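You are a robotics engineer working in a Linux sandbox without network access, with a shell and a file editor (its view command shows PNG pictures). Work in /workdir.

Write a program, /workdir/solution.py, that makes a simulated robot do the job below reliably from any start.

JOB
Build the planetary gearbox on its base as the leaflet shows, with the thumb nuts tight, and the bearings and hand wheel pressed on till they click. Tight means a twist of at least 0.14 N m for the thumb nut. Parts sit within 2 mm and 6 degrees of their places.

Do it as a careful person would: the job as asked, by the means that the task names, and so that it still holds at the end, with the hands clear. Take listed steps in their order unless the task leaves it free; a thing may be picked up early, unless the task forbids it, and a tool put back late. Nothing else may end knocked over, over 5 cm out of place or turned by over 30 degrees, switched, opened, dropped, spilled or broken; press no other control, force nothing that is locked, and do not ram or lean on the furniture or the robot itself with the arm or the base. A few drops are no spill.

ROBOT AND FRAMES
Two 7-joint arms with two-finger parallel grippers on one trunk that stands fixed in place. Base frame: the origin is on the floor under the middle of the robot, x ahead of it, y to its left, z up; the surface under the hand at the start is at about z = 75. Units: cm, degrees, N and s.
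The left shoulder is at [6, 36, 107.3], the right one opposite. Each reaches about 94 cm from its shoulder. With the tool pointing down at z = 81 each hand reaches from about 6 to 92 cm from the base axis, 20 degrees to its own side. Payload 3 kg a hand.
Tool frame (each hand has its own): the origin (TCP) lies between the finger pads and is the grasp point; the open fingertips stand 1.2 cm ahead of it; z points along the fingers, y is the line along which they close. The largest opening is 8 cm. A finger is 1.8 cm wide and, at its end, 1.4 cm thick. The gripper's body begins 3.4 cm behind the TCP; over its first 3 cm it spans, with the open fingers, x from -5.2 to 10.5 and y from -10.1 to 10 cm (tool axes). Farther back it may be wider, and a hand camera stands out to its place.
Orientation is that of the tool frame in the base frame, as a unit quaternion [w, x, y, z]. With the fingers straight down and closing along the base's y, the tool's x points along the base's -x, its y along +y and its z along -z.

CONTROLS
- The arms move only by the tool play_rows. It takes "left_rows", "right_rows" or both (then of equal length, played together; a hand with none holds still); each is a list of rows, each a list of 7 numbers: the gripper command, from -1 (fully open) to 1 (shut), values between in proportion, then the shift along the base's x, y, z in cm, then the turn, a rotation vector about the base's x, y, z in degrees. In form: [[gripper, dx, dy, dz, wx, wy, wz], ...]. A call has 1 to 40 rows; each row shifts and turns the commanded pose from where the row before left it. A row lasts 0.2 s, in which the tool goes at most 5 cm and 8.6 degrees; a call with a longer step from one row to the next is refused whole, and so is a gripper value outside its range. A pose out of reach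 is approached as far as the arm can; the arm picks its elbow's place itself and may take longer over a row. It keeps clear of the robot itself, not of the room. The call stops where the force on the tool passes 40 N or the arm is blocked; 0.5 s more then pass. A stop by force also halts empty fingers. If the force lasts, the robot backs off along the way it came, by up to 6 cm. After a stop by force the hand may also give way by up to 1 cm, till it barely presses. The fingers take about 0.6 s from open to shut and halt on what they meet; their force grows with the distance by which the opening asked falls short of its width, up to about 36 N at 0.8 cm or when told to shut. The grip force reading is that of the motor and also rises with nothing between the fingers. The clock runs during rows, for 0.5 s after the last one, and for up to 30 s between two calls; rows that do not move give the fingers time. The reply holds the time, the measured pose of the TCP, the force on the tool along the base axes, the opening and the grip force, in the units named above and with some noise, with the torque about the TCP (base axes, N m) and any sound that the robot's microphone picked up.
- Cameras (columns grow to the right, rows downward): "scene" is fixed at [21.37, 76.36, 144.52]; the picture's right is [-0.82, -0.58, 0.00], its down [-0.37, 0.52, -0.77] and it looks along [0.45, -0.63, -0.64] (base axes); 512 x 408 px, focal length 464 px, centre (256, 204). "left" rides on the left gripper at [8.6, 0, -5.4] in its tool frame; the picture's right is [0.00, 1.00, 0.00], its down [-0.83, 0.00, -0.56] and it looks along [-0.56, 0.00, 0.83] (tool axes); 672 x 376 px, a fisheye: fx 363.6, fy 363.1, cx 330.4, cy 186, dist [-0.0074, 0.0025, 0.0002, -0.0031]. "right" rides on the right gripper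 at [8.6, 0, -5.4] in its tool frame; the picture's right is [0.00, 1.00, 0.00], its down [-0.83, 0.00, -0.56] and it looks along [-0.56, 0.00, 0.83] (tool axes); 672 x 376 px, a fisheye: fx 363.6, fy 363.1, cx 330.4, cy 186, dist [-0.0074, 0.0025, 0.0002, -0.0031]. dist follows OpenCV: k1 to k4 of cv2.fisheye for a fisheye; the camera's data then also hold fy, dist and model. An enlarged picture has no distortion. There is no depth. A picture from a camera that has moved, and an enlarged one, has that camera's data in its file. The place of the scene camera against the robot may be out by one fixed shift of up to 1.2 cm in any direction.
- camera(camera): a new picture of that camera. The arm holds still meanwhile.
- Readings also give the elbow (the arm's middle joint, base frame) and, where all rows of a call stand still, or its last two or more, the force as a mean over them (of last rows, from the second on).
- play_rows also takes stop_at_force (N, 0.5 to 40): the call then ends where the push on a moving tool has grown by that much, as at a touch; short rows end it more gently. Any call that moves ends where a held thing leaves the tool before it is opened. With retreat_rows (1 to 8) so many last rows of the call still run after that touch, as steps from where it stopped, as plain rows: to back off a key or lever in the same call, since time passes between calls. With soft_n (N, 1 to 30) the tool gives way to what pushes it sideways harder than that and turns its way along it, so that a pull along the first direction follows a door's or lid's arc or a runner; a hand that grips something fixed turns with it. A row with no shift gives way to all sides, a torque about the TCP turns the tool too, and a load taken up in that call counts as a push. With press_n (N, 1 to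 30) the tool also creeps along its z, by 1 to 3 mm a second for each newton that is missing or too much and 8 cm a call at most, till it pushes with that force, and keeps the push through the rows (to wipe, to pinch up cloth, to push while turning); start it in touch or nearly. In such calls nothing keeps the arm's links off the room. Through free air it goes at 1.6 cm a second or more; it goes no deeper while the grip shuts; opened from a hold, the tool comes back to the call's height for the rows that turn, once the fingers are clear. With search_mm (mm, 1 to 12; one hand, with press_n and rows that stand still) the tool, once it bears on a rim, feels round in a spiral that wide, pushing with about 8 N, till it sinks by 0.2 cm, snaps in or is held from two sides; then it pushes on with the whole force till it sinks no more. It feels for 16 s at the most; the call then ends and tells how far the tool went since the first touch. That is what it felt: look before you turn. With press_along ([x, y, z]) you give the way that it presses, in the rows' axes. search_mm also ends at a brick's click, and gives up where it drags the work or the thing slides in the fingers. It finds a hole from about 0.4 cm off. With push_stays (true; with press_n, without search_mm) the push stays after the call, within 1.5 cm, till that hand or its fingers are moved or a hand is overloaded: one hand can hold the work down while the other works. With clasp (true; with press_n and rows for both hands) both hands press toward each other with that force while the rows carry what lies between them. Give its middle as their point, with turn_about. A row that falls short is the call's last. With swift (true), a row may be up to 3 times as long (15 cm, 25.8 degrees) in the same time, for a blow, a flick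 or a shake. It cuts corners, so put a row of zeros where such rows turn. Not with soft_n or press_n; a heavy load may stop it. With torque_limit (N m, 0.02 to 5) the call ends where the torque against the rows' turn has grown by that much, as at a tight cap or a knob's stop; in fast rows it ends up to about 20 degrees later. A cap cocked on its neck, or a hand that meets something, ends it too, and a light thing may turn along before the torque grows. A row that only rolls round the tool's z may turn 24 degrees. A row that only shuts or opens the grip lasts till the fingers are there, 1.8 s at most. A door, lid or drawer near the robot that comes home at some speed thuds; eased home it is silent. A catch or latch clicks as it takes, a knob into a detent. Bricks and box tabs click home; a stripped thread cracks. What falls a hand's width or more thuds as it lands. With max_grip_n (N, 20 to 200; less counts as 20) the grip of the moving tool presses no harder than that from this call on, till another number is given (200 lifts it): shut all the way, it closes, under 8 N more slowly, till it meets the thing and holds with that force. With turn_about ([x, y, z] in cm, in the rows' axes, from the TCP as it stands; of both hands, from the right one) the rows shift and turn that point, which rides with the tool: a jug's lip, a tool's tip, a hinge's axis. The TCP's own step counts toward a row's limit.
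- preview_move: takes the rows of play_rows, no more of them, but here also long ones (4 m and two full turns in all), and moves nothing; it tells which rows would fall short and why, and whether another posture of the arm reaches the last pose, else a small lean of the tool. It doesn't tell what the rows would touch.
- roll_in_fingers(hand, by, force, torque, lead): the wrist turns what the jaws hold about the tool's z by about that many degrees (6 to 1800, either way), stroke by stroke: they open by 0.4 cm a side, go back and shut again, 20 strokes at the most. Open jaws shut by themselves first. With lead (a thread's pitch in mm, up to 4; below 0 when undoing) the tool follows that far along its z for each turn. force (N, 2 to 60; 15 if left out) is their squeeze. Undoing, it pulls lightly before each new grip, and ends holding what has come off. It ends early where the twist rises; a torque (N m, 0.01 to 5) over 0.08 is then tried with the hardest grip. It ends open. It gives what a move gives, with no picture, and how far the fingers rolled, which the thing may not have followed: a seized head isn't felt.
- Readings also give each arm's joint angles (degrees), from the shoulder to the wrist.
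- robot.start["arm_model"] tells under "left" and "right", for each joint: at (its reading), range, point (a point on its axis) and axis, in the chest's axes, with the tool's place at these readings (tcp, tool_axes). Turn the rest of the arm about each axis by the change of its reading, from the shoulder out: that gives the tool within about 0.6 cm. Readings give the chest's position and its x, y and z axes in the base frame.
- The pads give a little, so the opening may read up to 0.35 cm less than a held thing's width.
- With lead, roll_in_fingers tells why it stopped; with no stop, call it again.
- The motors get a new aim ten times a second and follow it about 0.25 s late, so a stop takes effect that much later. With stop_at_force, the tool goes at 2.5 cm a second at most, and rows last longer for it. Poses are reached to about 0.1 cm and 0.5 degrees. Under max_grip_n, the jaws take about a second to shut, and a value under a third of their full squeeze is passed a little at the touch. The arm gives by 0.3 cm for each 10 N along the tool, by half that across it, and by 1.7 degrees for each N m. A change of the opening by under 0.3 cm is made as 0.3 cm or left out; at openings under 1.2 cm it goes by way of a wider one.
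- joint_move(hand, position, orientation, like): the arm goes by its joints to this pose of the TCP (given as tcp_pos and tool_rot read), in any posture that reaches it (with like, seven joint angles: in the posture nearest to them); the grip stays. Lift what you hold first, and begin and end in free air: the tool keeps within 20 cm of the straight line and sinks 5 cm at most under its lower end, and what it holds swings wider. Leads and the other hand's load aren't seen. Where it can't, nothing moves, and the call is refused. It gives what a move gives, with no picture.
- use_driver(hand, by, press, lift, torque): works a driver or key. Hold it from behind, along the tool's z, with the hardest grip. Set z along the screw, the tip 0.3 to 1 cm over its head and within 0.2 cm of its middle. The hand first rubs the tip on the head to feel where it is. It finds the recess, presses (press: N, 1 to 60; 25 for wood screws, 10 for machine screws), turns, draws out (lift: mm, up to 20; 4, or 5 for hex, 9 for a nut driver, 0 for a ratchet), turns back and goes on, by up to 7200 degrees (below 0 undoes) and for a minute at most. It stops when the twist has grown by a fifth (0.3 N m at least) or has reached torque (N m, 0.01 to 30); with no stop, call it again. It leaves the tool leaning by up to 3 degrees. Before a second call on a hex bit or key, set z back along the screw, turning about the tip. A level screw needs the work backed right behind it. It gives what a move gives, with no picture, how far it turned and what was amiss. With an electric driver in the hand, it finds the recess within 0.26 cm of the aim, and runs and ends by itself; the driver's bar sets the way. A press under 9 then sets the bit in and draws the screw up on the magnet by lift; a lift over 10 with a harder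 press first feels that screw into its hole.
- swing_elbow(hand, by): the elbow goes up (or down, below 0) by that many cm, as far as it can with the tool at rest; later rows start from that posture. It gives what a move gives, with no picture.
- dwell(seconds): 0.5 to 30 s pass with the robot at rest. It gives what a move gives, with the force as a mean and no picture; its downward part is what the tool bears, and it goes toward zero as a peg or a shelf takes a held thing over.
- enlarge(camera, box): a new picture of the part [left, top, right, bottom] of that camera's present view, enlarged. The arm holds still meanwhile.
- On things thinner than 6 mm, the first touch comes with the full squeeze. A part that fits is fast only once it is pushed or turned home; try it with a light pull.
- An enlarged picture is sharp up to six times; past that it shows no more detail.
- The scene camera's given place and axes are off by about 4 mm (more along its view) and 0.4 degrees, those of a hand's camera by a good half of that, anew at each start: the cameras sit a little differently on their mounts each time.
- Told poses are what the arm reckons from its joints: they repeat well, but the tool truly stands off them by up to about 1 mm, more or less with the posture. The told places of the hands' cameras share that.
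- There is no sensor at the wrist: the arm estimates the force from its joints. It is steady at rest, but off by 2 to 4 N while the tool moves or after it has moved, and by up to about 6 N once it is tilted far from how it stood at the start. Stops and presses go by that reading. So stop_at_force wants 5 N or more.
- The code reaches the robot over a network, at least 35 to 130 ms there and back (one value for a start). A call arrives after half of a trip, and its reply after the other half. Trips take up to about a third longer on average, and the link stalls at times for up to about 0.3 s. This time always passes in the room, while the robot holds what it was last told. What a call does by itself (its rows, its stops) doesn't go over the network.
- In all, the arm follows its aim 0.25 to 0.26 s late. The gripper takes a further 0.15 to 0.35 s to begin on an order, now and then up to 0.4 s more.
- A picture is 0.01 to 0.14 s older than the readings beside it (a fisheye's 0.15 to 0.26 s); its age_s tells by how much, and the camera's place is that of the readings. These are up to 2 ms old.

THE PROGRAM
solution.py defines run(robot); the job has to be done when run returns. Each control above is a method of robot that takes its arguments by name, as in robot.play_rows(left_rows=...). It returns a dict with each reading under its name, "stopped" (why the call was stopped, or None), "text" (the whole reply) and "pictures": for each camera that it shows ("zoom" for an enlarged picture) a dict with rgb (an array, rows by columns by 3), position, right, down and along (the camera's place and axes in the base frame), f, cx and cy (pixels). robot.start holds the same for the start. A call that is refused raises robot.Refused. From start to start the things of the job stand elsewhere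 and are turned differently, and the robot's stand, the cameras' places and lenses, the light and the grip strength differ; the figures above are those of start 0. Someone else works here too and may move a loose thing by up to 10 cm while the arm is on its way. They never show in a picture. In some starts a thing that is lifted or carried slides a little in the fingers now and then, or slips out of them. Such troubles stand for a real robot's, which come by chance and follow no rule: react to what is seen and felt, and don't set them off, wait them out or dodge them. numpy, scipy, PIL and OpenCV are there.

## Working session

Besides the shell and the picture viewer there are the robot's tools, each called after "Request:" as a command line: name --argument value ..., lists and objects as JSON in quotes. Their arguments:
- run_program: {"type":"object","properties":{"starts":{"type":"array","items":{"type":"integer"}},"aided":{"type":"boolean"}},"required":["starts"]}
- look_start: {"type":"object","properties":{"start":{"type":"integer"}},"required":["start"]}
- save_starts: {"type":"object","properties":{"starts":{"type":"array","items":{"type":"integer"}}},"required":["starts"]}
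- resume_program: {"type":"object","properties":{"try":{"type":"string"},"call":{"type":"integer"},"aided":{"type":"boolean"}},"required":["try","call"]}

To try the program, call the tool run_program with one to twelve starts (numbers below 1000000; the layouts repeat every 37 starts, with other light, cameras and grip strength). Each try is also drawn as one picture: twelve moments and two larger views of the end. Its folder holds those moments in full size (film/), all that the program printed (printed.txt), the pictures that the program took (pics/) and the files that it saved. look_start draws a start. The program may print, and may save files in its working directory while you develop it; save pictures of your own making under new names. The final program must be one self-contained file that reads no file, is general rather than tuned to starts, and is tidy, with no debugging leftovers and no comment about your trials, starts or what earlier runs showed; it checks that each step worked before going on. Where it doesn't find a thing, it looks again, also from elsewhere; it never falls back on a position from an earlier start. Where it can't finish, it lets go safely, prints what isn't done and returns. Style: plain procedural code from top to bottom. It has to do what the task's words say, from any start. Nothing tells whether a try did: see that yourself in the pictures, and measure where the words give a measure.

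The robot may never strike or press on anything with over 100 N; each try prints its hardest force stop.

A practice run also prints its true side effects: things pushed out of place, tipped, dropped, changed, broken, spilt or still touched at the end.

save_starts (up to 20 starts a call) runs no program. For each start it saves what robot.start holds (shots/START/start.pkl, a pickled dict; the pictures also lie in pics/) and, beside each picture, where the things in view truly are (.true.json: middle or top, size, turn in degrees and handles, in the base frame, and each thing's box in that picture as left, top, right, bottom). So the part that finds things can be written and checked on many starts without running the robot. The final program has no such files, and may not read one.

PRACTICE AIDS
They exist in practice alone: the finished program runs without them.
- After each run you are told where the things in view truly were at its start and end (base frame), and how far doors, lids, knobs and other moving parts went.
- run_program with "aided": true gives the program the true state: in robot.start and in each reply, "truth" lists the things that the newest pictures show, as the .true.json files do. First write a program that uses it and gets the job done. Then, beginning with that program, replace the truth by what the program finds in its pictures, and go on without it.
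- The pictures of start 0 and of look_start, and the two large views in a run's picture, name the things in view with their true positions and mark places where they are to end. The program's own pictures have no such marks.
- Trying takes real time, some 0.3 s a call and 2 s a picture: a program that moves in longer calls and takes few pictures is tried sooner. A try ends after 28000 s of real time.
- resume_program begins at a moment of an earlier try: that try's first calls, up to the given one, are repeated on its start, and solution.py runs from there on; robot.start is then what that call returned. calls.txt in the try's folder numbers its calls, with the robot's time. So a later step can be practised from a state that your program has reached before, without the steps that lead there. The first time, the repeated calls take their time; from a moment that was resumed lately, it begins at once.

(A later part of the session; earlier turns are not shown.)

```bash
cd /workdir && cat src/f_survey.py src/g_handle.py
```

```text
# ---- Surveying the table and calibrating the cameras ---------------------------------------------------------

# Where the hands go for wide pictures: x, y to the hand's own side, and yaw. The second round is for what is missing.
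SURVEY_ROUNDS = [{"left": [(62, 22, 0), (62, 50, 0)], "right": [(62, 5, 0), (62, 33, 0)]},
                 {"left": [(74, 10, 0), (74, 38, 0), (68, 62, 0)], "right": [(74, 18, 0), (72, 48, 0)]}]
WIDE_BOX = (170, 0, 490, 320)


def wide_views(job, poses):
    views = []
    for hand in SIDES:
        call_on(job, hand)
        if job.arms[hand].jaws > -1 and not job.arms[hand].held:
            glide(job, hand, [*job.arms[hand].p[:2], max(job.arms[hand].p[2], CRUISE)])
            set_jaws(job, hand, 8)
        for x, y, yaw in poses[hand]:
            travel(job, hand, [x, y * SIDES[hand], 106], yaw)
            views.append(take_picture(job, hand, WIDE_BOX))
    return views


def still_loose(job):
    """How many parts of each kind should be lying about."""
    taken = [part["kind"] for part in (job.base, *job.stack, *(arm.held for arm in job.arms.values())) if part]
    return {kind: entry[0] - taken.count(kind) for kind, entry in KIT.items() if entry[0] > taken.count(kind)}


def carried_along(job, base):
    """The built parts as they would stand with the base in this pose."""
    change = base["R"] @ job.base["R"].T
    return [part | dict(p=base["p"] + change @ (part["p"] - job.base["p"]), R=change @ part["R"]) for part in job.stack]


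def shift_base(job, base):
    """The base, and with it all that is built on it, has been seen in a new pose."""
    for part, carried in zip(job.stack, carried_along(job, base)):
        part.update(carried)
    job.base.update(base)


def find_base(job, view, span, turns):
    """The base as this picture shows it, within `span` of where it is thought to be."""
    trials = []
    for angle in turns:
        base = job.base | dict(R=turn(angle) @ job.base["R"])
        trials.append(search(view, base, carried_along(job, base) + view["carried"], span, step=max(0.1, span / 30)))
    likeliest = sorted(trials, key=score_of)[-4:]
    return max((fit(view, base, carried_along(job, base) + view["carried"], rise=0.1, reach=0.4) for base in likeliest),
               key=score_of)


def add_stray(job, views, kind):
    """Where a part of this kind shows badly or not at all, looks for one that has fallen and does not lie flat."""
    sure = [part for part in job.loose if part["kind"] == kind and part["score"] > 0.5]
    if len(sure) == still_loose(job).get(kind, 0):
        return
    rest_of_them = [part for part in job.loose if part["kind"] != kind] + sure
    best = dict(score=0.4)
    for part, view in sightings(views, [kind], job.trays, job.front, [job.base, *sure])[:6]:
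        others = [other for other in (job.base, *job.stack, *rest_of_them) if np.linalg.norm(other["p"] - part["p"]) < 12]
        seen = match_askew(view, part, others + job.trays, 0.9)
        best = max(best, seen | dict(score=seen["score"] * paint_agreement(view, seen, others), stray=True), key=score_of)
    if "stray" in best:
        doubtful = [part for part in job.loose if part["kind"] == kind and part["score"] <= 0.5]
        job.loose = rest_of_them + [best] + [part for part in doubtful if np.linalg.norm(part["p"] - best["p"]) > 2.5]


def take_stock(job, views):
    """Finds the trays, the loose parts and the clutter anew. Tells whether every part was seen."""
    if job.base_lost:
        base = max((find_base(job, view, 12, range(-180, 180, 6)) for view in views), key=score_of)
        if base["score"] > 0.45:
            shift_base(job, base)
            job.base_lost = job.base_near = False
    views = [view | dict(carried=view["carried"] + job.stack) for view in views]
    job.front, job.trays = find_front_edge(views), find_trays(views)
    wanted = still_loose(job)
    job.loose = find_parts(views, wanted, job.trays, job.front, [job.base] if job.base else [])
    if job.base:
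        add_stray(job, views, STEPS[len(job.stack)][0])
    complete = len(job.loose) >= sum(wanted.values())
    job.base = job.base or next((part for part in job.loose if part["kind"] == "base"), None)
    job.loose = [part for part in job.loose if part is not job.base]
    things = [part for part in (job.base, *job.stack, *job.loose, *job.stands, *job.trays) if part]
    job.bare, job.clutter = map_table(views, things, job.front)
    return complete and not job.base_lost


def survey(job):
    """Looks over the table, and again from other places if something is missing."""
    views = []
    for poses in SURVEY_ROUNDS:
        views += wide_views(job, poses)
        if take_stock(job, views):
            break
    if not job.base or job.base_lost:
        raise Setback("the base is not to be seen")
    job.stale = False


def solve_mount(views, part, others):
    """Finds the camera's mount error from views of one level part. Gives it with the part's pose."""
    x = np.zeros(12 + 3 * len(views))
    spread = [0.3] * 3 + [0.4] * 3 + [2, 2, 0.08, 0.03, 0.03, 10] + [0.02] * (3 * len(views))
    for reach in (0.5, 0.4, 0.3, 0.25, 0.2, 0.12, 0.08, 0.06, 0.05):
        rows, offsets, weights = [], [], []
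        for i, view in enumerate(views):
            view = remounted(view, x[:6])
            trial = moved(part, x[6:12] + [*x[12 + 3 * i:15 + 3 * i], 0, 0, 0])
            edges = visible_edges(view, trial, backdrop(view, others))
            offset, weight = measure_edges(view, edges, reach)
            block = np.zeros((len(offset), len(x)))
            block[:, :6] = -(pose_rows(edges, dict(p=view["eye"])).reshape(-1, 3) @ view["axes"].T).reshape(-1, 6)
            block[:, 6:12] = pose_rows(edges, trial)
            block[:, 12 + 3 * i:15 + 3 * i] = edges["slope"]
            rows.append(block / edges["scale"])
            offsets.append(offset / edges["scale"])
            weights.append(weight)
        x += robust_solve(np.vstack(rows), np.concatenate(offsets), np.concatenate(weights), reach / 3, spread, x)
    return x[:6], moved(part, x[6:12])


def calibrate(job, hand):
    """Looks at a large part from three sides, to learn how the hand's camera sits on its mount."""
    large = [job.base, *(part for part in job.loose if part["kind"] in ("ring gear", "cover"))]
    part = min(large, key=lambda p: distance_from(job, hand, p["p"]) - 12 * (p is job.base))
    others, views = neighbours(job, part), []
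    call_on(job, hand)
    for angle, height, back in ((0, 93, 3), (-80, 88, 0), (80, 88, 0)):
        yaw = outward_yaw(job, hand, part["p"]) + angle
        travel(job, hand, [*(part["p"] - toward(yaw, back))[:2], height], yaw)
        views.append(look(job, hand, middle_of(part), min(radius_of(part) + 1, 7.5)))
    seen = [fit(view, search(view, part, others, 0.8), others) for view in views]
    mount, pose = solve_mount(views, part | dict(p=np.mean([p["p"] for p in seen], 0)), others)
    if min(fit(remounted(view, mount), pose, others, slide=0.02)["score"] for view in views) < 0.35:
        job.stale = True
        raise Setback(f"the {part['kind']} did not show clearly")
    job.arms[hand].mount, job.arms[hand].calibrated = mount, True
    part.update(pose)


# ---- Taking, carrying and setting down -----------------------------------------------------------------------

NEARBY = np.array([[0, 0, 0], [0, 1, 0], [0, -1, 0], [1.6, 0, 0], [-1.6, 0, 0]])


def measure_part(job, hand, part, first):
    """Measures a lying part from where the hand is. The first look also doubts how it is turned and that it lies flat."""
    view, others = look(job, hand, middle_of(part), radius_of(part) + (0.9 if first else 0.3)), neighbours(job, part)
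    found = match(view, part, others, 0.9) if first else search(view, part, others, 0.3, (0, -5, 5))
    freedom = dict(rise=0.2, tilt=3) if askew(part) else dict(rise=0.03)
    seen = best_fit(view, found, others, 0.1 * NEARBY, **freedom)
    if first:
        seen = likeliest_turn(view, seen, others)
    if first and seen["score"] < 0.7:
        leaning = match_askew(view, seen, others, 0.9)
        seen = leaning if leaning["score"] > seen["score"] + 0.15 else seen
    if seen["score"] < 0.45:
        job.stale = True
        raise Setback(f"the {part['kind']} is not where it was")
    part.update(seen)


def revise_grip(arm):
    """Brings the planned grip into line with how the part is in fact held."""
    axes = tool_axes(0, arm.grip.lean)
    arm.grip.offset, _, arm.grip.height = axes @ (TIP * UP - arm.held["p"]) * [-1, 1, 1]
    if arm.held["kind"] in SYMMETRY:
        arm.grip.turn = -bearing_of(axes @ arm.held["R"][:, 0])


def measure_held(job, hand):
    """Measures how the held thing sits in the fingers; it may have slid in them."""
    held, axes = held_part(job, hand), tool_pose(job, hand)[1]
    view = look(job, hand, middle_of(held) - 0.2 * UP, radius_of(held) + 0.5)
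    aside = 0.11 * NEARBY @ axes.T
    shifts = [shift - slide * UP for slide in (0, 0.25, 0.5, -0.25, 0.75, 1.0) for shift in aside[:3 if slide else 5]]
    seen = best_fit(view, held, neighbours(job, held), shifts, rise=0.15, tilt=2)
    if seen["score"] < 0.4:
        rest(job, hand)
        raise Setback(f"the {held['kind']} does not show clearly in the fingers")
    if held["kind"] == "sun gear":
        # Of the turns at which the teeth look alike, it has the one that lays its square flat on the pads.
        seen["R"] = min((seen["R"] @ turn(angle) for angle in range(0, 360, 40)),
                        key=lambda R: abs(wrap(bearing_of(R[:, 0]) - bearing_of(axes[:, 1]), 90)))
    if convincing(seen):
        take_hold(job, hand, seen)
        revise_grip(job.arms[hand])


def tool_place(part, grip, yaw):
    return fingertips(part, grip, yaw) - TIP * tool_axes(yaw, lean_on(part, grip, yaw))[:, 2]


def find_grip(job, hand, part, goal, leans):
    """The best grip; where the part lies cramped, one that may brush past a rim or a lead."""
    return plan_grip(job, hand, part, goal, leans) or plan_grip(job, hand, part, goal, leans, -0.25)


def pick_up(job, hand, part, goal, grip):
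    """Takes the part with about the given grip, which a closer look may change."""
    arm, width = job.arms[hand], GRIPS[part["kind"]][0]
    call_on(job, hand)
    travel(job, hand, [*part["p"][:2], CRUISE], grip.take_yaw, lean_on(part, grip, grip.take_yaw))
    measure_part(job, hand, part, True)
    grip = find_grip(job, hand, part, goal, sorted({grip.lean, 0.7 * grip.lean, np.clip(1.15 * grip.lean, -43, 12)}))
    if not grip:
        raise Setback(f"the {part['kind']} does not lie as the grip needs it")
    set_jaws(job, hand, width + 0.9)
    yaw, before = grip.take_yaw, yaw_of(part)
    above = surface_of(part)[:, 2].max() + 0.8 - fingertips(part, grip, yaw)[2]
    travel(job, hand, tool_place(part, grip, yaw) + above * UP, yaw, lean_on(part, grip, yaw), arm.p[2])
    measure_part(job, hand, part, False)
    yaw += wrap(yaw_of(part) - before) if part["kind"] in SYMMETRY else 0
    place = tool_place(part, grip, yaw)
    glide(job, hand, [*place[:2], arm.p[2] - 0.3], yaw, lean_on(part, grip, yaw), pace=0.3)
    if not glide(job, hand, place, pace=0.3, stop_at_force=9) and arm.p[2] > place[2] + 0.25:
        raise Setback(f"the fingers met something beside the {part['kind']}")
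    if abs(set_jaws(job, hand, 0) - width + 0.15) > 0.4:
        set_jaws(job, hand, width + 0.9)
        raise Setback(f"the fingers did not close on the {part['kind']}")
    off_middle = (tool_pose(job, hand)[0] - part["p"]) @ arm.R[:, 1]
    take_hold(job, hand, part | dict(p=part["p"] + off_middle * arm.R[:, 1]))
    arm.grip, arm.tries_left = grip, 0 if askew(part) else 2
    job.loose = [other for other in job.loose if other is not part]
    if part["kind"] == "output carrier" and not job.stands:
        job.stands.append(thing("stand", part["p"]))
    glide(job, hand, place + 3 * UP, pace=1.0)
    rest(job, hand)
    measure_held(job, hand)


def hold_pose(job, hand, goal):
    """The place and yaw of the tool that bring the held thing to the goal."""
    held, grip = job.arms[hand].held, job.arms[hand].grip
    yaw = grip.put_yaw
    if held["kind"] in SYMMETRY:
        yaw += min(wrap(like_yaws(goal) - bearing_of(tool_axes(yaw, grip.lean) @ held["R"][:, 0])), key=abs)
    return goal["p"] - tool_axes(yaw, grip.lean) @ held["p"], yaw


def aim_at(job, hand, goal):
    """Chooses the yaw at which the hand, gripping as it does, puts its part at the goal. Tells whether there is one."""
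    arm = job.arms[hand]
    points = obstacles(job, goal["p"] + arm.grip.height * UP, None)
    _, room, yaw = best_approach(job, hand, goal, arm.grip, points, 0.45, arm.grip.put_yaw, 0.4)
    arm.grip.put_yaw = yaw if room > -0.05 else arm.grip.put_yaw
    return room > -0.05


def carry_to(job, hand, goal, above=0.0, **options):
    place, yaw = hold_pose(job, hand, goal)
    return glide(job, hand, place + above * UP, yaw, job.arms[hand].grip.lean, **options)


def miss(job, hand, goal):
    """How far the held part is from its goal."""
    return held_part(job, hand)["p"] - goal["p"]


def safe_height(job, hand):
    """A height of the tool at which it and what it holds pass over the gearbox."""
    arm = job.arms[hand]
    top = max(part["p"][2] + height_of(part) for part in (job.base, *job.stack))
    hang = arm.held["p"][2] + radius_of(arm.held) * np.sin(np.radians(abs(arm.grip.lean))) if arm.held else 0
    return top + 1.2 + max(TIP, hang)


def let_go(job, hand):
    """Opens the fingers a little and draws them up. Gives the thing where it was left."""
    arm = job.arms[hand]
    part, arm.held = held_part(job, hand), None
    set_jaws(job, hand, max(GRIPS[part["kind"]][0] + 0.45, 1.3))
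    glide(job, hand, arm.p + 1.2 * UP, pace=0.4)
    glide(job, hand, [*arm.p[:2], max(86.0, arm.p[2] + 1)], pace=2.0)
    return part


def set_down(job, hand, spot):
    place, yaw = hold_pose(job, hand, spot)
    travel(job, hand, place + 2 * UP, yaw, job.arms[hand].grip.lean, safe_height(job, hand))
    try:
        measure_held(job, hand)
    except Setback:
        if not job.arms[hand].held:
            raise
    carry_to(job, hand, spot, 0.6, pace=0.5, stop_at_force=9)
    carry_to(job, hand, spot, 0.0, pace=0.12, stop_at_force=7)
    part = let_go(job, hand)
    job.loose.append(thing(part["kind"], [*part["p"][:2], spot["p"][2]], yaw_of(part)))


def put_away(job, hand):
    """Sets the held part down on a free spot."""
    for spot in free_spots(job, held_part(job, hand), (hands_for(job, job.base["p"], 200)[0], hand)):
        if aim_at(job, hand, spot):
            return set_down(job, hand, spot)
    raise Setback("there is no free spot to set a part down")


def plan_ferry(job, part, goal, builders, leans):
    """A hand, a spot and a grip to bring the part to where a builder can take it on to its goal, or None."""
    without = SimpleNamespace(**vars(job) | dict(loose=[other for other in job.loose if other is not part]))
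    for builder in builders:
        for hand in hands_for(job, part["p"], 94):
            for spot in free_spots(job, part, (builder, hand)):
                grip = find_grip(job, hand, part, spot, LARGE_LEANS)
                if grip and plan_grip(without, builder, thing(part["kind"], spot["p"], grip.put_yaw - grip.turn), goal, leans):
                    return hand, spot, grip


def fetch(job, goal):
    """Gets a part for the goal into a hand that can put it there, and gives that hand."""
    hand = holder(job)
    if hand:
        job.arms[hand].tries_left -= 1
        if job.arms[hand].tries_left >= 0 and aim_at(job, hand, goal):
            return hand
        put_away(job, hand)
    for leans, farthest in ((SMALL_LEANS, 83), (SMALL_LEANS, 83), (LARGE_LEANS, 88), (LARGE_LEANS, 88)):
        builders = hands_for(job, goal["p"], farthest)
        parts = [part for part in job.loose if part["kind"] == goal["kind"]]
        # One that has fallen may lie on others, so it is taken first.
        parts = [part for part in parts if part.get("stray")] or parts
        if not builders or not parts:
            continue
        parts.sort(key=lambda part: distance_from(job, builders[0], part["p"]))
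        for hand in builders:
            for part in parts:
                grip = plan_grip(job, hand, part, goal, leans)
                if grip:
                    pick_up(job, hand, part, goal, grip)
                    return hand
        ferry = plan_ferry(job, parts[0], goal, builders, leans)
        if ferry:
            hand, spot, grip = ferry
            pick_up(job, hand, parts[0], spot, grip)
            set_down(job, hand, spot)
    job.dropped = True
    raise Setback(f"no {goal['kind']} is to be had")
```

```bash
cd /workdir && cat tools/mock.py | head -60; cat src/[a-z]_*.py > solution.py && python3 -m py_compile solution.py && wc solution.py && grep -n "dbg\|open(\|pickle\|imwrite\|truth" solution.py; timeout 500 python3 tools/mock.py 0 14 2>&1 | tail -20
```

```text
import sys,pickle,time,glob
for f in sorted(glob.glob('/workdir/src/[a-z]_*.py')): exec(open(f).read())
class Refused(Exception): pass
class Mock:
    Refused=Refused
    def __init__(s):
        s.start=pickle.load(open('/workdir/shots/0/start.pkl','rb')); s.st={k:v for k,v in s.start.items() if k!='pictures'}; s.st['text']=''; s.st['stopped']=None; s.n=0; s.rows=0
    def dwell(s,seconds): s.n+=1; return dict(s.st)
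    def play_rows(s,**k):
        s.n+=1
        h='left' if 'left_rows' in k else 'right'; rows=k[h+'_rows']; assert 1<=len(rows)<=40; s.rows+=len(rows)
        p=np.array(s.st[h+'_tcp_pos']); w,x,y,z=s.st[h+'_tool_rot']; R=Rotation.from_quat([x,y,z,w]); s.st['text']=''
        for r in rows:
            r=np.array(r); assert np.linalg.norm(r[1:4])<=5 and -1<=r[0]<=1,r
            assert np.linalg.norm(r[4:])<=8.6 or (np.linalg.norm(r[1:6])==0 and abs(r[6])<=24 and abs(R.as_matrix()[2,2])>0.999),r
            p=p+r[1:4]; R=Rotation.from_rotvec(r[4:],degrees=True)*R; A=R.as_matrix()
            sr=spare_reach(J,h,p+TIP*A[:,2],A)
            if sr<-0.1: print('      REACH',h,p.round(1),round(sr,1),sys._getframe(3).f_code.co_name)
        x,y,z,w=R.as_quat(); s.st[h+'_tcp_pos']=list(p); s.st[h+'_tool_rot']=[w,x,y,z]
        width=(1-r[0])*4; tip=p+TIP*A[:,2]
        for part in J.loose+J.stack[-1:]:
            if np.linalg.norm((part['p']-tip)[:2])<1.2 and tip[2]<part['p'][2]+height_of(part)-0.1: width=max(width,GRIPS[part['kind']][0]-0.1)
        if J.arms[h].held: width=GRIPS[J.arms[h].held['kind']][0]-0.1
        if sys._getframe(3).f_code.co_name=='draw_base_in': width=max(width,0.5)
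        if sys._getframe(2).f_code.co_name=='press_home': s.st['text']='heard: snap'
        s.st[h+'_gripper_width']=width; s.st[h+'_moment']=[0,0,0.3*(r[0]>0.9)]
        return dict(s.st)
def look(*a): return dict(carried=[])
def fit(views,part,*a,**k): return part|dict(score=0.9)
def match(view,part,*a,**k): return part|dict(score=0.9)
def match_askew(view,part,*a,**k): return part|dict(score=0.9)
def search(view,part,*a,**k): return part|dict(score=0.9)
def calibrate(job,hand): job.arms[hand].calibrated=True
def survey(job):
    if not job.base:
        front,trays,parts,bare,cl=pickle.load(open(f'/workdir/tmp/det{N}.pkl','rb'))
        vars(job).update(trays=trays,bare=bare,clutter=cl,front=front,base=[p for p in parts if p['kind']=='base'][0],loose=[p for p in parts if p['kind']!='base'])
    job.stale=False
_pu=pick_up
def pick_up(job,hand,part,goal,grip):
    if V: print('   ',hand,part['kind'],part['p'].round(1),'->',goal['p'].round(1),{k:np.round(v,2).tolist() for k,v in vars(grip).items()})
    _pu(job,hand,part,goal,grip)
V='-v' in sys.argv
for N in [int(a) for a in sys.argv[1:] if a!='-v']:
    t=time.time(); r=Mock(); J=new_job(r); build(J); print(N,'calls',r.n,'rows',r.rows,'%.0f s'%(time.time()-t))
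 1717 10961 85282 solution.py
The bearing has clicked.
The bearing has clicked.
The thumb nut bears 0.30 N m.
The thumb nut bears 0.30 N m.
The thumb nut bears 0.30 N m.
The hand wheel has clicked.
The gearbox is built.
0 calls 851 rows 3100 16 s
The bearing has clicked.
The bearing has clicked.
The thumb nut bears 0.30 N m.
The thumb nut bears 0.30 N m.
The thumb nut bears 0.30 N m.
The hand wheel has clicked.
The gearbox is built.
14 calls 862 rows 3124 15 s
```

Request:
run_program --starts '[20,21,22,23,24,25,26,27,28,29,30,31]' --aided false

```text
start 20: the program ran to its end; ended at 2138 s after 1346 calls; force stops 0; side effects: none; picture: runs/034_start20/film.png
truly, at the start (base frame, cm): gearbox base middle [81.4, -1.2, 79.4], turned 9.0 degrees; output carrier middle [86.9, 17.8, 76.9], turned -89.0 degrees; upper carrier middle [85.8, -16.0, 76.4], turned -90.0 degrees; planet gear middle [77.0, 23.6, 76.0], turned -89.0 degrees; planet gear middle [77.1, 19.1, 76.0], turned -72.0 degrees; planet gear middle [77.2, 14.6, 76.0], turned -55.0 degrees; ring gear middle [86.6, 28.3, 76.0], turned -89.0 degrees; planet gear middle [76.0, -13.0, 76.0], turned -90.0 degrees; planet gear middle [76.0, -17.5, 76.0], turned -73.0 degrees; planet gear middle [80.2, -17.6, 76.0], turned -71.0 degrees; ring gear middle [85.7, -26.5, 76.0], turned -90.0 degrees; sun gear middle [77.0, 28.1, 76.5], turned -89.0 degrees; input gear middle [79.6, -26.2, 77.5], turned -109.0 degrees; spacer ring middle [86.5, 38.8, 76.0], turned -89.0 degrees; gearbox cover middle [85.7, -37.0, 75.9], turned -90.0 degrees; large bearing middle [76.9, 32.6, 75.8], turned -89.0 degrees
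truly, at the end (base frame, cm): gearbox base middle [74.7, -3.2, 79.4], turned -7.0 degrees; output carrier middle [74.7, -3.2, 78.0], turned -119.0 degrees; upper carrier middle [74.8, -3.2, 80.6], turned -39.0 degrees; planet gear middle [75.3, -4.7, 81.2], turned -130.0 degrees; planet gear middle [73.2, -3.0, 81.2], turned -53.0 degrees; planet gear middle [75.8, -2.0, 81.2], turned -91.0 degrees; ring gear middle [75.3, -3.6, 81.3], turned -127.0 degrees; planet gear middle [76.1, -4.0, 78.9], turned 147.0 degrees; planet gear middle [73.3, -4.1, 78.9], turned -51.0 degrees; planet gear middle [74.7, -1.6, 78.9], turned -5.0 degrees; ring gear middle [74.8, -2.6, 79.0], turned -6.0 degrees; input gear middle [74.7, -3.2, 82.7], turned -89.0 degrees; spacer ring middle [75.2, -3.6, 80.1], turned -127.0 degrees; gearbox cover middle [74.8, -2.6, 82.4], turned -7.0 degrees; large bearing middle [74.7, -3.2, 82.8], turned -156.0 degrees; large bearing middle [74.7, -3.2, 76.9], turned 139.0 degrees
The bearing has clicked.
The bearing has clicked.
The thumb nut bears 0.27 N m.
The thumb nut bears 0.21 N m.
The thumb nut bears 0.29 N m.
The hand wheel has clicked.
The gearbox is built.

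start 21: the program ran to its end; ended at 2088 s after 1439 calls; force stops 1, the hardest at 40 N; side effects: none; picture: runs/034_start21/film.png
truly, at the start (base frame, cm): gearbox base middle [78.4, 13.4, 79.4], turned -91.0 degrees; output carrier middle [78.7, 34.4, 76.9], turned -91.0 degrees; upper carrier middle [80.8, -1.0, 76.4], turned -90.0 degrees; planet gear middle [69.0, 40.5, 76.0], turned -91.0 degrees; planet gear middle [68.9, 36.0, 76.0], turned -74.0 degrees; planet gear middle [68.9, 31.5, 76.0], turned -57.0 degrees; ring gear middle [78.7, 44.9, 76.0], turned -91.0 degrees; planet gear middle [71.0, 2.0, 76.0], turned -90.0 degrees; planet gear middle [72.9, -6.2, 76.0], turned -47.0 degrees; planet gear middle [74.7, -1.8, 76.0], turned 45.0 degrees; ring gear middle [82.6, -10.8, 76.0], turned -132.0 degrees; sun gear middle [69.1, 45.0, 76.5], turned -91.0 degrees; input gear middle [84.6, -23.5, 77.5], turned -29.0 degrees; spacer ring middle [78.9, 55.4, 76.0], turned -91.0 degrees; gearbox cover middle [78.0, -22.9, 75.9], turned -90.0 degrees; large bearing middle [69.1, 49.6, 75.8], turned -91.0 degrees
truly, at the end (base frame, cm): gearbox base middle [78.7, 13.5, 79.4], turned -93.0 degrees; output carrier middle [78.7, 13.5, 78.0], turned 149.0 degrees; upper carrier middle [78.8, 13.5, 80.6], turned -29.0 degrees; planet gear middle [80.4, 13.4, 78.9], turned -82.0 degrees; planet gear middle [78.0, 14.9, 78.9], turned -122.0 degrees; planet gear middle [77.9, 12.1, 78.9], turned 78.0 degrees; ring gear middle [79.4, 13.4, 79.0], turned -93.0 degrees; planet gear middle [79.6, 14.9, 81.2], turned -48.0 degrees; planet gear middle [79.6, 12.1, 81.2], turned -9.0 degrees; planet gear middle [77.1, 13.4, 81.2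], turned -169.0 degrees; ring gear middle [78.4, 12.9, 81.3], turned 147.0 degrees; sun gear middle [78.7, 13.5, 79.4], turned 155.0 degrees; input gear middle [78.7, 13.4, 82.7], turned -68.0 degrees; spacer ring middle [79.4, 13.4, 80.1], turned -93.0 degrees; gearbox cover middle [78.3, 12.9, 82.4], turned 147.0 degrees; large bearing middle [78.7, 13.5, 76.9], turned 167.0 degrees
The bearing has clicked.
Setback: the ring gear is not where it was
Setback: the input gear does not lie as the grip needs it
The bearing has clicked.
The thumb nut bears 0.37 N m.
The thumb nut bears 0.20 N m.
The thumb nut bears 0.26 N m.
The hand wheel has clicked.
The gearbox is built.

start 22: the program ran to its end; ended at 2073 s after 1408 calls; force stops 3, the hardest at 40 N; side effects: none; picture: runs/034_start22/film.png
truly, at the start (base frame, cm): gearbox base middle [77.5, 16.3, 79.4], turned -165.0 degrees; output carrier middle [75.0, 31.4, 76.9], turned -88.0 degrees; upper carrier middle [75.7, -0.8, 76.4], turned 106.0 degrees; planet gear middle [65.0, 37.1, 76.0], turned -88.0 degrees; planet gear middle [65.1, 32.6, 76.0], turned -71.0 degrees; planet gear middle [65.3, 28.1, 76.0], turned -54.0 degrees; ring gear middle [74.5, 41.9, 76.0], turned -88.0 degrees; planet gear middle [64.7, 2.4, 76.0], turned -87.0 degrees; planet gear middle [68.4, -1.2, 76.0], turned -97.0 degrees; planet gear middle [68.1, -30.4, 75.6], turned -105.0 degrees; ring gear middle [75.0, -9.4, 76.0], turned 177.0 degrees; sun gear middle [64.8, 41.6, 76.5], turned -88.0 degrees; input gear middle [73.7, -31.0, 77.1], turned -22.0 degrees; spacer ring middle [74.1, 52.4, 76.0], turned -88.0 degrees; gearbox cover middle [75.7, -21.0, 75.9], turned -87.0 degrees;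 large bearing middle [64.7, 46.1, 75.8], turned -88.0 degrees
truly, at the end (base frame, cm): gearbox base middle [77.5, 16.2, 79.4], turned -165.0 degrees; output carrier middle [77.6, 16.2, 78.0], turned -41.0 degrees; upper carrier middle [77.5, 16.3, 80.6], turned 76.0 degrees; planet gear middle [78.1, 14.7, 78.9], turned -165.0 degrees; planet gear middle [78.6, 17.5, 78.9], turned -4.0 degrees; planet gear middle [76.0, 16.6, 78.9], turned -3.0 degrees; ring gear middle [77.7, 15.6, 79.0], turned -165.0 degrees; planet gear middle [76.0, 16.7, 81.2], turned -37.0 degrees; planet gear middle [78.0, 14.7, 81.2], turned -117.0 degrees; planet gear middle [78.7, 17.4, 81.2], turned -35.0 degrees; ring gear middle [77.7, 15.6, 81.3], turned -165.0 degrees; sun gear middle [77.5, 16.3, 79.4], turned -100.0 degrees; input gear middle [77.6, 16.2, 82.7], turned -35.0 degrees; spacer ring middle [77.7, 15.6, 80.1], turned -165.0 degrees; gearbox cover middle [78.0, 16.7, 82.4], turned -45.0 degrees; large bearing middle [77.5, 16.2, 76.9], turned -141.0 degrees
The bearing has clicked.
Setback: the upper carrier is not where it was
Setback: the bearing slipped out of the fingers
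Setback: the bearing does not sit at its place
The bearing has clicked.
The thumb nut bears 0.19 N m.
The thumb nut bears 0.24 N m.
The thumb nut bears 0.24 N m.
The hand wheel has clicked.
The gearbox is built.

start 23: the program ran to its end; ended at 2134 s after 1480 calls; force stops 1, the hardest at 40 N; side effects: none; picture: runs/034_start23/film.png
truly, at the start (base frame, cm): gearbox base middle [75.7, 14.6, 79.4], turned -110.0 degrees; output carrier middle [80.8, 32.9, 76.9], turned -92.0 degrees; upper carrier middle [80.8, -1.0, 76.4], turned -90.0 degrees; planet gear middle [71.2, 39.2, 76.0], turned -92.0 degrees; planet gear middle [71.1, 34.7, 76.0], turned -75.0 degrees; planet gear middle [71.0, 30.2, 76.0], turned -58.0 degrees; ring gear middle [81.0, 43.4, 76.0], turned -92.0 degrees; planet gear middle [71.0, 2.0, 76.0], turned -90.0 degrees; planet gear middle [74.0, -1.6, 76.0], turned 27.0 degrees; planet gear middle [71.0, -7.0, 76.0], turned -56.0 degrees; ring gear middle [79.0, -11.3, 76.0], turned -179.0 degrees; sun gear middle [71.4, 43.7, 76.5], turned -92.0 degrees; input gear middle [88.2, -17.6, 77.1], turned -164.0 degrees; spacer ring middle [81.3, 53.9, 76.0], turned -92.0 degrees; gearbox cover middle [80.7, -22.0, 75.9], turned -90.0 degrees; large bearing middle [71.5, 48.2, 75.8], turned -92.0 degrees
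truly, at the end (base frame, cm): gearbox base middle [75.9, 14.4, 79.4], turned -113.0 degrees; output carrier middle [75.9, 14.4, 78.0], turned -107.0 degrees; upper carrier middle [75.8, 14.4, 80.6], turned -125.0 degrees; planet gear middle [75.5, 16.0, 78.9], turned 125.0 degrees; planet gear middle [74.7, 13.3, 78.9], turned -32.0 degrees; planet gear middle [77.4, 13.9, 78.9], turned -155.0 degrees; ring gear middle [76.4, 14.1, 79.0], turned -113.0 degrees; planet gear middle [77.2, 13.5, 81.2], turned -37.0 degrees; planet gear middle [76.0, 16.0, 81.2], turned 2.0 degrees; planet gear middle [74.4, 13.8, 81.2], turned 3.0 degrees; ring gear middle [76.5, 14.1, 81.3], turned -113.0 degrees; sun gear middle [75.8, 14.4, 79.4], turned -122.0 degrees; input gear middle [75.8, 14.4, 82.7], turned -155.0 degrees; spacer ring middle [76.4, 14.1, 80.1], turned -113.0 degrees; gearbox cover middle [76.5, 14.1, 82.4], turned -114.0 degrees; large bearing middle [75.9, 14.4, 76.9], turned -96.0 degrees
The bearing has clicked.
The bearing has clicked.
The thumb nut bears 0.29 N m.
The thumb nut bears 0.22 N m.
The thumb nut bears 0.26 N m.
The hand wheel has clicked.
The gearbox is built.

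start 24: the program ran to its end; ended at 1782 s after 1257 calls; force stops 0; side effects: none; picture: runs/034_start24/film.png
truly, at the start (base frame, cm): gearbox base middle [66.4, 14.4, 79.4], turned -130.0 degrees; output carrier middle [72.8, 34.4, 76.9], turned -89.0 degrees; upper carrier middle [74.0, -1.1, 76.4], turned -107.0 degrees; planet gear middle [62.9, 40.2, 76.0], turned -89.0 degrees; planet gear middle [63.0, 35.7, 76.0], turned -72.0 degrees; planet gear middle [63.1, 31.2, 76.0], turned -55.0 degrees; ring gear middle [72.5, 44.9, 76.0], turned -89.0 degrees; planet gear middle [61.0, 2.0, 76.0], turned -90.0 degrees; planet gear middle [61.0, -2.5, 76.0], turned -73.0 degrees; planet gear middle [61.0, -7.0, 76.0], turned -56.0 degrees; ring gear middle [70.7, -11.5, 76.0], turned -90.0 degrees; sun gear middle [62.8, 44.7, 76.5], turned -89.0 degrees; input gear middle [65.1, -3.5, 77.5], turned 136.0 degrees; spacer ring middle [72.3, 55.4, 76.0], turned -89.0 degrees; gearbox cover middle [70.7, -22.0, 75.9], turned -90.0 degrees; large bearing middle [62.7, 49.2, 75.8], turned -89.0 degrees
truly, at the end (base frame, cm): gearbox base middle [66.2, 14.4, 79.4], turned -132.0 degrees; output carrier middle [66.2, 14.4, 78.0], turned -127.0 degrees; upper carrier middle [66.2, 14.4, 80.6], turned -133.0 degrees; planet gear middle [66.5, 16.0, 78.9], turned -15.0 degrees; planet gear middle [64.8, 13.8, 78.9], turned -52.0 degrees; planet gear middle [67.5, 13.5, 78.9], turned -171.0 degrees; ring gear middle [66.7, 13.9, 79.0], turned -132.0 degrees; planet gear middle [67.4, 13.3, 81.2], turned -41.0 degrees; planet gear middle [66.6, 16.0, 81.2], turned -121.0 degrees; planet gear middle [64.7, 14.0, 81.2], turned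 2.0 degrees; ring gear middle [66.7, 13.9, 81.3], turned -133.0 degrees; sun gear middle [66.2, 14.4, 79.4], turned 138.0 degrees; input gear middle [66.2, 14.4, 82.7], turned 112.0 degrees; spacer ring middle [66.7, 13.9, 80.1], turned -133.0 degrees; gearbox cover middle [66.4, 15.1, 82.4], turned -13.0 degrees; large bearing middle [66.2, 14.4, 76.9], turned -111.0 degrees
The bearing has clicked.
Setback: the planet is not where it was
The bearing has clicked.
The thumb nut bears 0.28 N m.
The thumb nut bears 0.22 N m.
The thumb nut bears 0.23 N m.
The hand wheel has clicked.
The gearbox is built.

start 25: the program ran to its end; ended at 2101 s after 1367 calls; force stops 0; side effects: none; picture: runs/034_start25/film.png
truly, at the start (base frame, cm): gearbox base middle [74.4, 14.8, 79.4], turned -138.0 degrees; output carrier middle [75.4, 31.3, 76.9], turned -89.0 degrees; upper carrier middle [71.6, -1.5, 76.4], turned 93.0 degrees; planet gear middle [65.5, 37.2, 76.0], turned -89.0 degrees; planet gear middle [65.6, 32.7, 76.0], turned -72.0 degrees; planet gear middle [65.6, 28.2, 76.0], turned -55.0 degrees; ring gear middle [75.1, 41.8, 76.0], turned -89.0 degrees; planet gear middle [66.0, 2.0, 76.0], turned -90.0 degrees; planet gear middle [66.0, -2.5, 76.0], turned -73.0 degrees; planet gear middle [69.3, -11.3, 76.0], turned -174.0 degrees; ring gear middle [75.7, -11.5, 76.0], turned -90.0 degrees; sun gear middle [65.5, 41.7, 76.5], turned -89.0 degrees; input gear middle [83.2, -13.1, 77.1], turned -49.0 degrees; spacer ring middle [75.0, 52.3, 76.0], turned -89.0 degrees; gearbox cover middle [75.7, -21.9, 75.9], turned 136.0 degrees; large bearing middle [65.4, 46.2, 75.8], turned -89.0 degrees
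truly, at the end (base frame, cm): gearbox base middle [74.3, 14.9, 79.4], turned -141.0 degrees; output carrier middle [74.2, 14.8, 78.0], turned -137.0 degrees; upper carrier middle [74.2, 14.9, 80.6], turned 113.0 degrees; planet gear middle [72.7, 14.5, 78.9], turned -54.0 degrees; planet gear middle [75.3, 13.6, 78.9], turned -95.0 degrees; planet gear middle [74.7, 16.4, 78.9], turned 103.0 degrees; ring gear middle [74.7, 14.3, 79.0], turned -141.0 degrees; planet gear middle [72.8, 14.3, 81.2], turned 42.0 degrees; planet gear middle [75.5, 13.9, 81.2], turned -36.0 degrees; planet gear middle [74.4, 16.5, 81.2], turned 162.0 degrees; ring gear middle [74.6, 14.3, 81.3], turned -141.0 degrees; sun gear middle [74.2, 14.9, 79.4], turned 117.0 degrees; input gear middle [74.2, 14.8, 82.7], turned -121.0 degrees; spacer ring middle [74.6, 14.3, 80.1], turned -141.0 degrees; gearbox cover middle [74.6, 14.3, 82.4], turned -141.0 degrees; large bearing middle [74.3, 14.9, 76.9], turned -120.0 degrees
The bearing has clicked.
Setback: the ring gear slipped out of the fingers
Setback: the ring gear does not sit at its place
The bearing has clicked.
The thumb nut bears 0.22 N m.
The thumb nut bears 0.33 N m.
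The thumb nut bears 0.18 N m.
The hand wheel has clicked.
The gearbox is built.

start 26: the program ran to its end; ended at 2064 s after 1401 calls; force stops 0; side effects: none; picture: runs/034_start26/film.png
truly, at the start (base frame, cm): gearbox base middle [82.5, 4.1, 79.4], turned 2.0 degrees; output carrier middle [77.0, 18.2, 76.9], turned -88.0 degrees; upper carrier middle [75.8, -11.0, 76.4], turned -90.0 degrees; planet gear middle [67.0, 23.9, 76.0], turned -88.0 degrees; planet gear middle [67.1, 19.4, 76.0], turned -71.0 degrees; planet gear middle [67.3, 14.9, 76.0], turned -54.0 degrees; ring gear middle [76.5, 28.7, 76.0], turned -88.0 degrees; planet gear middle [66.0, -8.0, 76.0], turned -90.0 degrees; planet gear middle [70.5, -14.3, 76.0], turned -38.0 degrees; planet gear middle [68.2, -21.3, 76.0], turned -136.0 degrees; ring gear middle [75.7, -21.5, 76.0], turned -90.0 degrees; sun gear middle [66.9, 28.4, 76.5], turned -88.0 degrees; input gear middle [81.3, -40.9, 77.1], turned -135.0 degrees; spacer ring middle [76.2, 39.2, 76.0], turned -88.0 degrees; gearbox cover middle [75.7, -32.0, 75.9], turned -90.0 degrees; large bearing middle [66.7, 32.9, 75.8], turned -88.0 degrees
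truly, at the end (base frame, cm): gearbox base middle [73.9, 2.9, 79.4], turned -36.0 degrees; output carrier middle [73.9, 2.9, 78.0], turned -32.0 degrees; upper carrier middle [73.9, 3.0, 80.6], turned 175.0 degrees; planet gear middle [74.6, 1.5, 78.9], turned -155.0 degrees; planet gear middle [74.8, 4.3, 78.9], turned 9.0 degrees; planet gear middle [72.3, 3.0, 78.9], turned 9.0 degrees; ring gear middle [74.3, 3.5, 79.0], turned -36.0 degrees; planet gear middle [73.7, 1.3, 81.2], turned -91.0 degrees; planet gear middle [75.4, 3.7, 81.2], turned 71.0 degrees; planet gear middle [72.5, 3.9, 81.2], turned -127.0 degrees; ring gear middle [74.1, 2.3, 81.3], turned -156.0 degrees; sun gear middle [73.9, 3.0, 79.4], turned -94.0 degrees; input gear middle [73.9, 2.9, 82.7], turned -101.0 degrees; spacer ring middle [74.2, 2.3, 80.1], turned -156.0 degrees; gearbox cover middle [74.3, 3.4, 82.4], turned -37.0 degrees; large bearing middle [73.9, 2.9, 76.9], turned -92.0 degrees
Setback: the fingers did not close on a stud
Setback: the bearing is not where it was
The bearing has clicked.
The bearing has clicked.
The thumb nut bears 0.18 N m.
The thumb nut bears 0.21 N m.
The thumb nut bears 0.26 N m.
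The hand wheel has clicked.
The gearbox is built.

start 27: the program ran to its end; ended at 2083 s after 1330 calls; force stops 0; side effects: none; picture: runs/034_start27/film.png
truly, at the start (base frame, cm): gearbox base middle [82.5, 6.5, 79.4], turned -11.0 degrees; output carrier middle [76.3, 23.0, 76.9], turned -86.0 degrees; upper carrier middle [77.2, -10.7, 76.4], turned 82.0 degrees; planet gear middle [66.1, 28.4, 76.0], turned -86.0 degrees; planet gear middle [66.4, 23.9, 76.0], turned -69.0 degrees; planet gear middle [66.7, 19.4, 76.0], turned -52.0 degrees; ring gear middle [75.4, 33.5, 76.0], turned -86.0 degrees; planet gear middle [66.0, -8.0, 76.0], turned -90.0 degrees; planet gear middle [67.2, -25.4, 76.0], turned 78.0 degrees; planet gear middle [82.8, -22.2, 75.6], turned -51.0 degrees; ring gear middle [75.7, -21.5, 76.0], turned -90.0 degrees; sun gear middle [65.8, 32.9, 76.5], turned -86.0 degrees; input gear middle [69.3, -16.4, 77.5], turned -58.0 degrees; spacer ring middle [74.8, 44.0, 76.0], turned -86.0 degrees; gearbox cover middle [75.7, -32.0, 75.9], turned -90.0 degrees; large bearing middle [65.5, 37.4, 75.8], turned -86.0 degrees
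truly, at the end (base frame, cm): gearbox base middle [75.7, 6.3, 79.4], turned -43.0 degrees; output carrier middle [75.7, 6.3, 78.0], turned -38.0 degrees; upper carrier middle [75.6, 6.3, 80.6], turned 77.0 degrees; planet gear middle [76.3, 4.8, 78.9], turned -158.0 degrees; planet gear middle [76.7, 7.6, 78.9], turned -6.0 degrees; planet gear middle [74.1, 6.5, 78.9], turned -4.0 degrees; ring gear middle [76.2, 6.8, 79.0], turned -43.0 degrees; planet gear middle [74.0, 6.6, 81.2], turned -36.0 degrees; planet gear middle [76.0, 4.8, 81.2], turned 61.0 degrees; planet gear middle [76.7, 7.5, 81.2], turned 39.0 degrees; ring gear middle [75.9, 5.7, 81.3], turned -163.0 degrees; sun gear middle [75.6, 6.3, 79.4], turned -13.0 degrees; input gear middle [75.7, 6.3, 82.7], turned -20.0 degrees; spacer ring middle [75.9, 5.7, 80.1], turned -163.0 degrees; gearbox cover middle [75.9, 5.7, 82.4], turned -163.0 degrees; large bearing middle [75.7, 6.3, 76.9], turned -59.0 degrees
The bearing has clicked.
Setback: the bearing does not lie as the grip needs it
The bearing has clicked.
The thumb nut bears 0.33 N m.
The thumb nut bears 0.24 N m.
The thumb nut bears 0.27 N m.
The hand wheel has clicked.
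The gearbox is built.

start 28: the program ran to its end; ended at 1927 s after 1345 calls; force stops 0; side effects: none; picture: runs/034_start28/film.png
truly, at the start (base frame, cm): gearbox base middle [74.7, 20.6, 79.4], turned 21.0 degrees; output carrier middle [77.0, 37.9, 76.9], turned -84.0 degrees; upper carrier middle [72.4, 4.7, 76.4], turned -23.0 degrees; planet gear middle [66.6, 42.8, 76.0], turned -84.0 degrees; planet gear middle [67.1, 38.4, 76.0], turned -67.0 degrees; planet gear middle [67.5, 33.9, 76.0], turned -50.0 degrees; ring gear middle [75.7, 48.4, 76.0], turned -84.0 degrees; planet gear middle [66.6, 7.4, 76.0], turned -88.0 degrees; planet gear middle [77.8, 4.4, 76.0], turned -88.0 degrees; planet gear middle [66.9, -1.5, 76.0], turned -54.0 degrees; ring gear middle [76.7, -5.7, 76.0], turned -88.0 degrees; sun gear middle [66.1, 47.3, 76.5], turned -84.0 degrees; input gear middle [67.0, -6.0, 77.5], turned -88.0 degrees; spacer ring middle [74.5, 58.8, 76.0], turned -84.0 degrees; gearbox cover middle [77.4, -17.4, 75.9], turned 103.0 degrees; large bearing middle [65.6, 51.8, 75.8], turned -84.0 degrees
truly, at the end (base frame, cm): gearbox base middle [74.7, 20.8, 79.4], turned 16.0 degrees; output carrier middle [74.7, 20.8, 78.0], turned 141.0 degrees; upper carrier middle [74.7, 20.9, 80.6], turned -22.0 degrees; planet gear middle [74.1, 22.3, 78.9], turned -140.0 degrees; planet gear middle [73.7, 19.6, 78.9], turned -23.0 degrees; planet gear middle [76.3, 20.6, 78.9], turned 15.0 degrees; ring gear middle [74.2, 20.4, 79.0], turned 136.0 degrees; planet gear middle [75.3, 22.3, 81.2], turned -99.0 degrees; planet gear middle [75.7, 19.6, 81.2], turned -95.0 degrees; planet gear middle [73.1, 20.6, 81.2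], turned 65.0 degrees; ring gear middle [75.4, 20.7, 81.3], turned -104.0 degrees; sun gear middle [74.7, 20.9, 79.4], turned 162.0 degrees; input gear middle [74.7, 20.8, 82.7], turned -88.0 degrees; spacer ring middle [75.4, 20.7, 80.1], turned -104.0 degrees; gearbox cover middle [74.2, 20.4, 82.4], turned 136.0 degrees; large bearing middle [74.7, 20.8, 76.9], turned 154.0 degrees
The bearing has clicked.
The bearing has clicked.
The thumb nut bears 0.23 N m.
The thumb nut bears 0.20 N m.
The thumb nut bears 0.18 N m.
The hand wheel has clicked.
The gearbox is built.

start 29: the program ran to its end; ended at 1998 s after 1314 calls; force stops 0; side effects: none; picture: runs/034_start29/film.png
truly, at the start (base frame, cm): gearbox base middle [73.9, 4.5, 79.4], turned -70.0 degrees; output carrier middle [76.5, 22.3, 76.9], turned -90.0 degrees; upper carrier middle [75.8, -11.0, 76.4], turned -90.0 degrees; planet gear middle [66.7, 28.2, 76.0], turned -90.0 degrees; planet gear middle [66.7, 23.7, 76.0], turned -73.0 degrees; planet gear middle [66.7, 19.2, 76.0], turned -56.0 degrees; ring gear middle [76.3, 32.8, 76.0], turned -90.0 degrees; planet gear middle [66.0, -8.0, 76.0], turned -90.0 degrees; planet gear middle [70.0, -10.8, 76.0], turned -121.0 degrees; planet gear middle [74.4, -41.0, 75.6], turned -3.0 degrees; ring gear middle [76.3, -18.6, 76.0], turned 8.0 degrees; sun gear middle [66.6, 32.7, 76.5], turned -90.0 degrees; input gear middle [66.0, -21.5, 77.5], turned -90.0 degrees; spacer ring middle [76.2, 43.3, 76.0], turned -90.0 degrees; gearbox cover middle [74.4, -31.2, 75.9], turned -105.0 degrees; large bearing middle [66.6, 37.2, 75.8], turned -90.0 degrees
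truly, at the end (base frame, cm): gearbox base middle [73.7, 4.5, 79.4], turned -71.0 degrees; output carrier middle [73.7, 4.5, 78.0], turned -66.0 degrees; upper carrier middle [73.7, 4.4, 80.6], turned -47.0 degrees; planet gear middle [73.5, 2.9, 78.9], turned 171.0 degrees; planet gear middle [75.2, 5.1, 78.9], turned -28.0 degrees; planet gear middle [72.4, 5.4, 78.9], turned -31.0 degrees; ring gear middle [74.3, 4.7, 79.0], turned -71.0 degrees; planet gear middle [74.9, 5.5, 81.2], turned 8.0 degrees; planet gear middle [72.1, 4.9, 81.2], turned -148.0 degrees; planet gear middle [74.1, 2.8, 81.2], turned 171.0 degrees; ring gear middle [73.2, 4.9, 81.3], turned 49.0 degrees; sun gear middle [73.7, 4.4, 79.4], turned -45.0 degrees; input gear middle [73.7, 4.4, 82.7], turned -125.0 degrees; spacer ring middle [74.3, 4.7, 80.1], turned -71.0 degrees; gearbox cover middle [74.3, 4.7, 82.4], turned -71.0 degrees; large bearing middle [73.7, 4.5, 76.9], turned -171.0 degrees
The bearing has clicked.
Setback: the planet is not where it was
The bearing has clicked.
The thumb nut bears 0.23 N m.
The thumb nut bears 0.18 N m.
The thumb nut bears 0.16 N m.
The hand wheel has clicked.
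The gearbox is built.

start 30: the program ran to its end; ended at 1981 s after 1287 calls; force stops 0; side effects: none; picture: runs/034_start30/film.png
truly, at the start (base frame, cm): gearbox base middle [79.0, 5.4, 79.4], turned 118.0 degrees; output carrier middle [74.1, 21.4, 76.9], turned -92.0 degrees; upper carrier middle [77.7, -10.4, 76.4], turned 124.0 degrees; planet gear middle [64.4, 27.7, 76.0], turned -92.0 degrees; planet gear middle [64.3, 23.2, 76.0], turned -75.0 degrees; planet gear middle [64.2, 18.7, 76.0], turned -58.0 degrees; ring gear middle [74.2, 31.9, 76.0], turned -92.0 degrees; planet gear middle [66.0, -8.0, 76.0], turned -90.0 degrees; planet gear middle [70.9, -14.7, 76.0], turned 118.0 degrees; planet gear middle [71.7, -10.4, 76.0], turned 106.0 degrees; ring gear middle [75.7, -21.5, 76.0], turned -90.0 degrees; sun gear middle [64.5, 32.2, 76.5], turned -92.0 degrees; input gear middle [75.4, -41.1, 77.1], turned -11.0 degrees; spacer ring middle [74.5, 42.4, 76.0], turned -92.0 degrees; gearbox cover middle [75.7, -32.0, 75.9], turned -90.0 degrees; large bearing middle [64.7, 36.7, 75.8], turned -92.0 degrees
truly, at the end (base frame, cm): gearbox base middle [75.5, 6.8, 79.4], turned 111.0 degrees; output carrier middle [75.5, 6.8, 78.0], turned -7.0 degrees; upper carrier middle [75.6, 6.8, 80.6], turned 114.0 degrees; planet gear middle [76.8, 5.8, 78.9], turned -128.0 degrees; planet gear middle [75.7, 8.4, 78.9], turned -166.0 degrees; planet gear middle [74.1, 6.2, 78.9], turned 36.0 degrees; ring gear middle [75.7, 7.4, 79.0], turned -10.0 degrees; planet gear middle [74.1, 6.1, 81.2], turned -8.0 degrees; planet gear middle [75.8, 8.4, 81.2], turned 73.0 degrees; planet gear middle [76.9, 5.8, 81.2],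 turned 113.0 degrees; ring gear middle [76.1, 6.4, 81.3], turned -130.0 degrees; sun gear middle [75.6, 6.8, 79.4], turned -67.0 degrees; input gear middle [75.6, 6.8, 82.7], turned 15.0 degrees; spacer ring middle [76.1, 6.4, 80.1], turned -130.0 degrees; gearbox cover middle [75.7, 7.5, 82.4], turned -10.0 degrees; large bearing middle [75.5, 6.8, 76.9], turned -61.0 degrees
Setback: there is no room for the fingers on the gearbox
The bearing has clicked.
The bearing has clicked.
The thumb nut bears 0.20 N m.
The thumb nut bears 0.19 N m.
The thumb nut bears 0.20 N m.
The hand wheel has clicked.
The gearbox is built.

start 31: the program ran to its end; ended at 1892 s after 1283 calls; force stops 0; side effects: none; picture: runs/034_start31/film.png
truly, at the start (base frame, cm): gearbox base middle [74.3, 5.1, 79.4], turned -19.0 degrees; output carrier middle [73.8, 20.4, 76.9], turned -89.0 degrees; upper carrier middle [73.6, -12.1, 76.4], turned -155.0 degrees; planet gear middle [63.9, 26.2, 76.0], turned -89.0 degrees; planet gear middle [64.0, 21.7, 76.0], turned -72.0 degrees; planet gear middle [64.1, 17.2, 76.0], turned -55.0 degrees; ring gear middle [73.4, 30.9, 76.0], turned -89.0 degrees; planet gear middle [66.0, -8.0, 76.0], turned -90.0 degrees; planet gear middle [80.6, -10.9, 76.0], turned 64.0 degrees; planet gear middle [66.0, -17.0, 76.0], turned -56.0 degrees; ring gear middle [76.9, -21.3, 76.0], turned 90.0 degrees; sun gear middle [63.8, 30.7, 76.5], turned -89.0 degrees; input gear middle [69.5, -21.3, 77.5], turned -26.0 degrees; spacer ring middle [73.2, 41.4, 76.0], turned -89.0 degrees; gearbox cover middle [73.9, -31.2, 75.9], turned -1.0 degrees; large bearing middle [63.7, 35.2, 75.8], turned -89.0 degrees
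truly, at the end (base frame, cm): gearbox base middle [74.2, 5.0, 79.4], turned -21.0 degrees; output carrier middle [74.2, 5.0, 78.0], turned -16.0 degrees; upper carrier middle [74.2, 4.9, 80.6], turned 116.0 degrees; planet gear middle [75.3, 3.8, 78.9], turned -141.0 degrees; planet gear middle [74.7, 6.6, 78.9], turned 18.0 degrees; planet gear middle [72.7, 4.6, 78.9], turned 20.0 degrees; ring gear middle [74.5, 5.6, 79.0], turned -21.0 degrees; planet gear middle [72.8, 4.3, 81.2], turned -5.0 degrees; planet gear middle [74.4, 6.6, 81.2], turned 156.0 degrees; planet gear middle [75.6, 4.0, 81.2], turned -46.0 degrees; ring gear middle [73.6, 4.9, 81.3], turned 98.0 degrees; sun gear middle [74.2, 4.9, 79.4], turned -152.0 degrees; input gear middle [74.3, 4.9, 82.7], turned -27.0 degrees; spacer ring middle [74.7, 4.5, 80.1], turned -141.0 degrees; gearbox cover middle [74.5, 5.6, 82.4], turned -22.0 degrees; large bearing middle [74.2, 5.0, 76.9], turned -40.0 degrees
The bearing has clicked.
Setback: the sun gear is not where it was
The bearing has clicked.
The thumb nut bears 0.28 N m.
The thumb nut bears 0.30 N m.
The thumb nut bears 0.21 N m.
The hand wheel has clicked.
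The gearbox is built.
```

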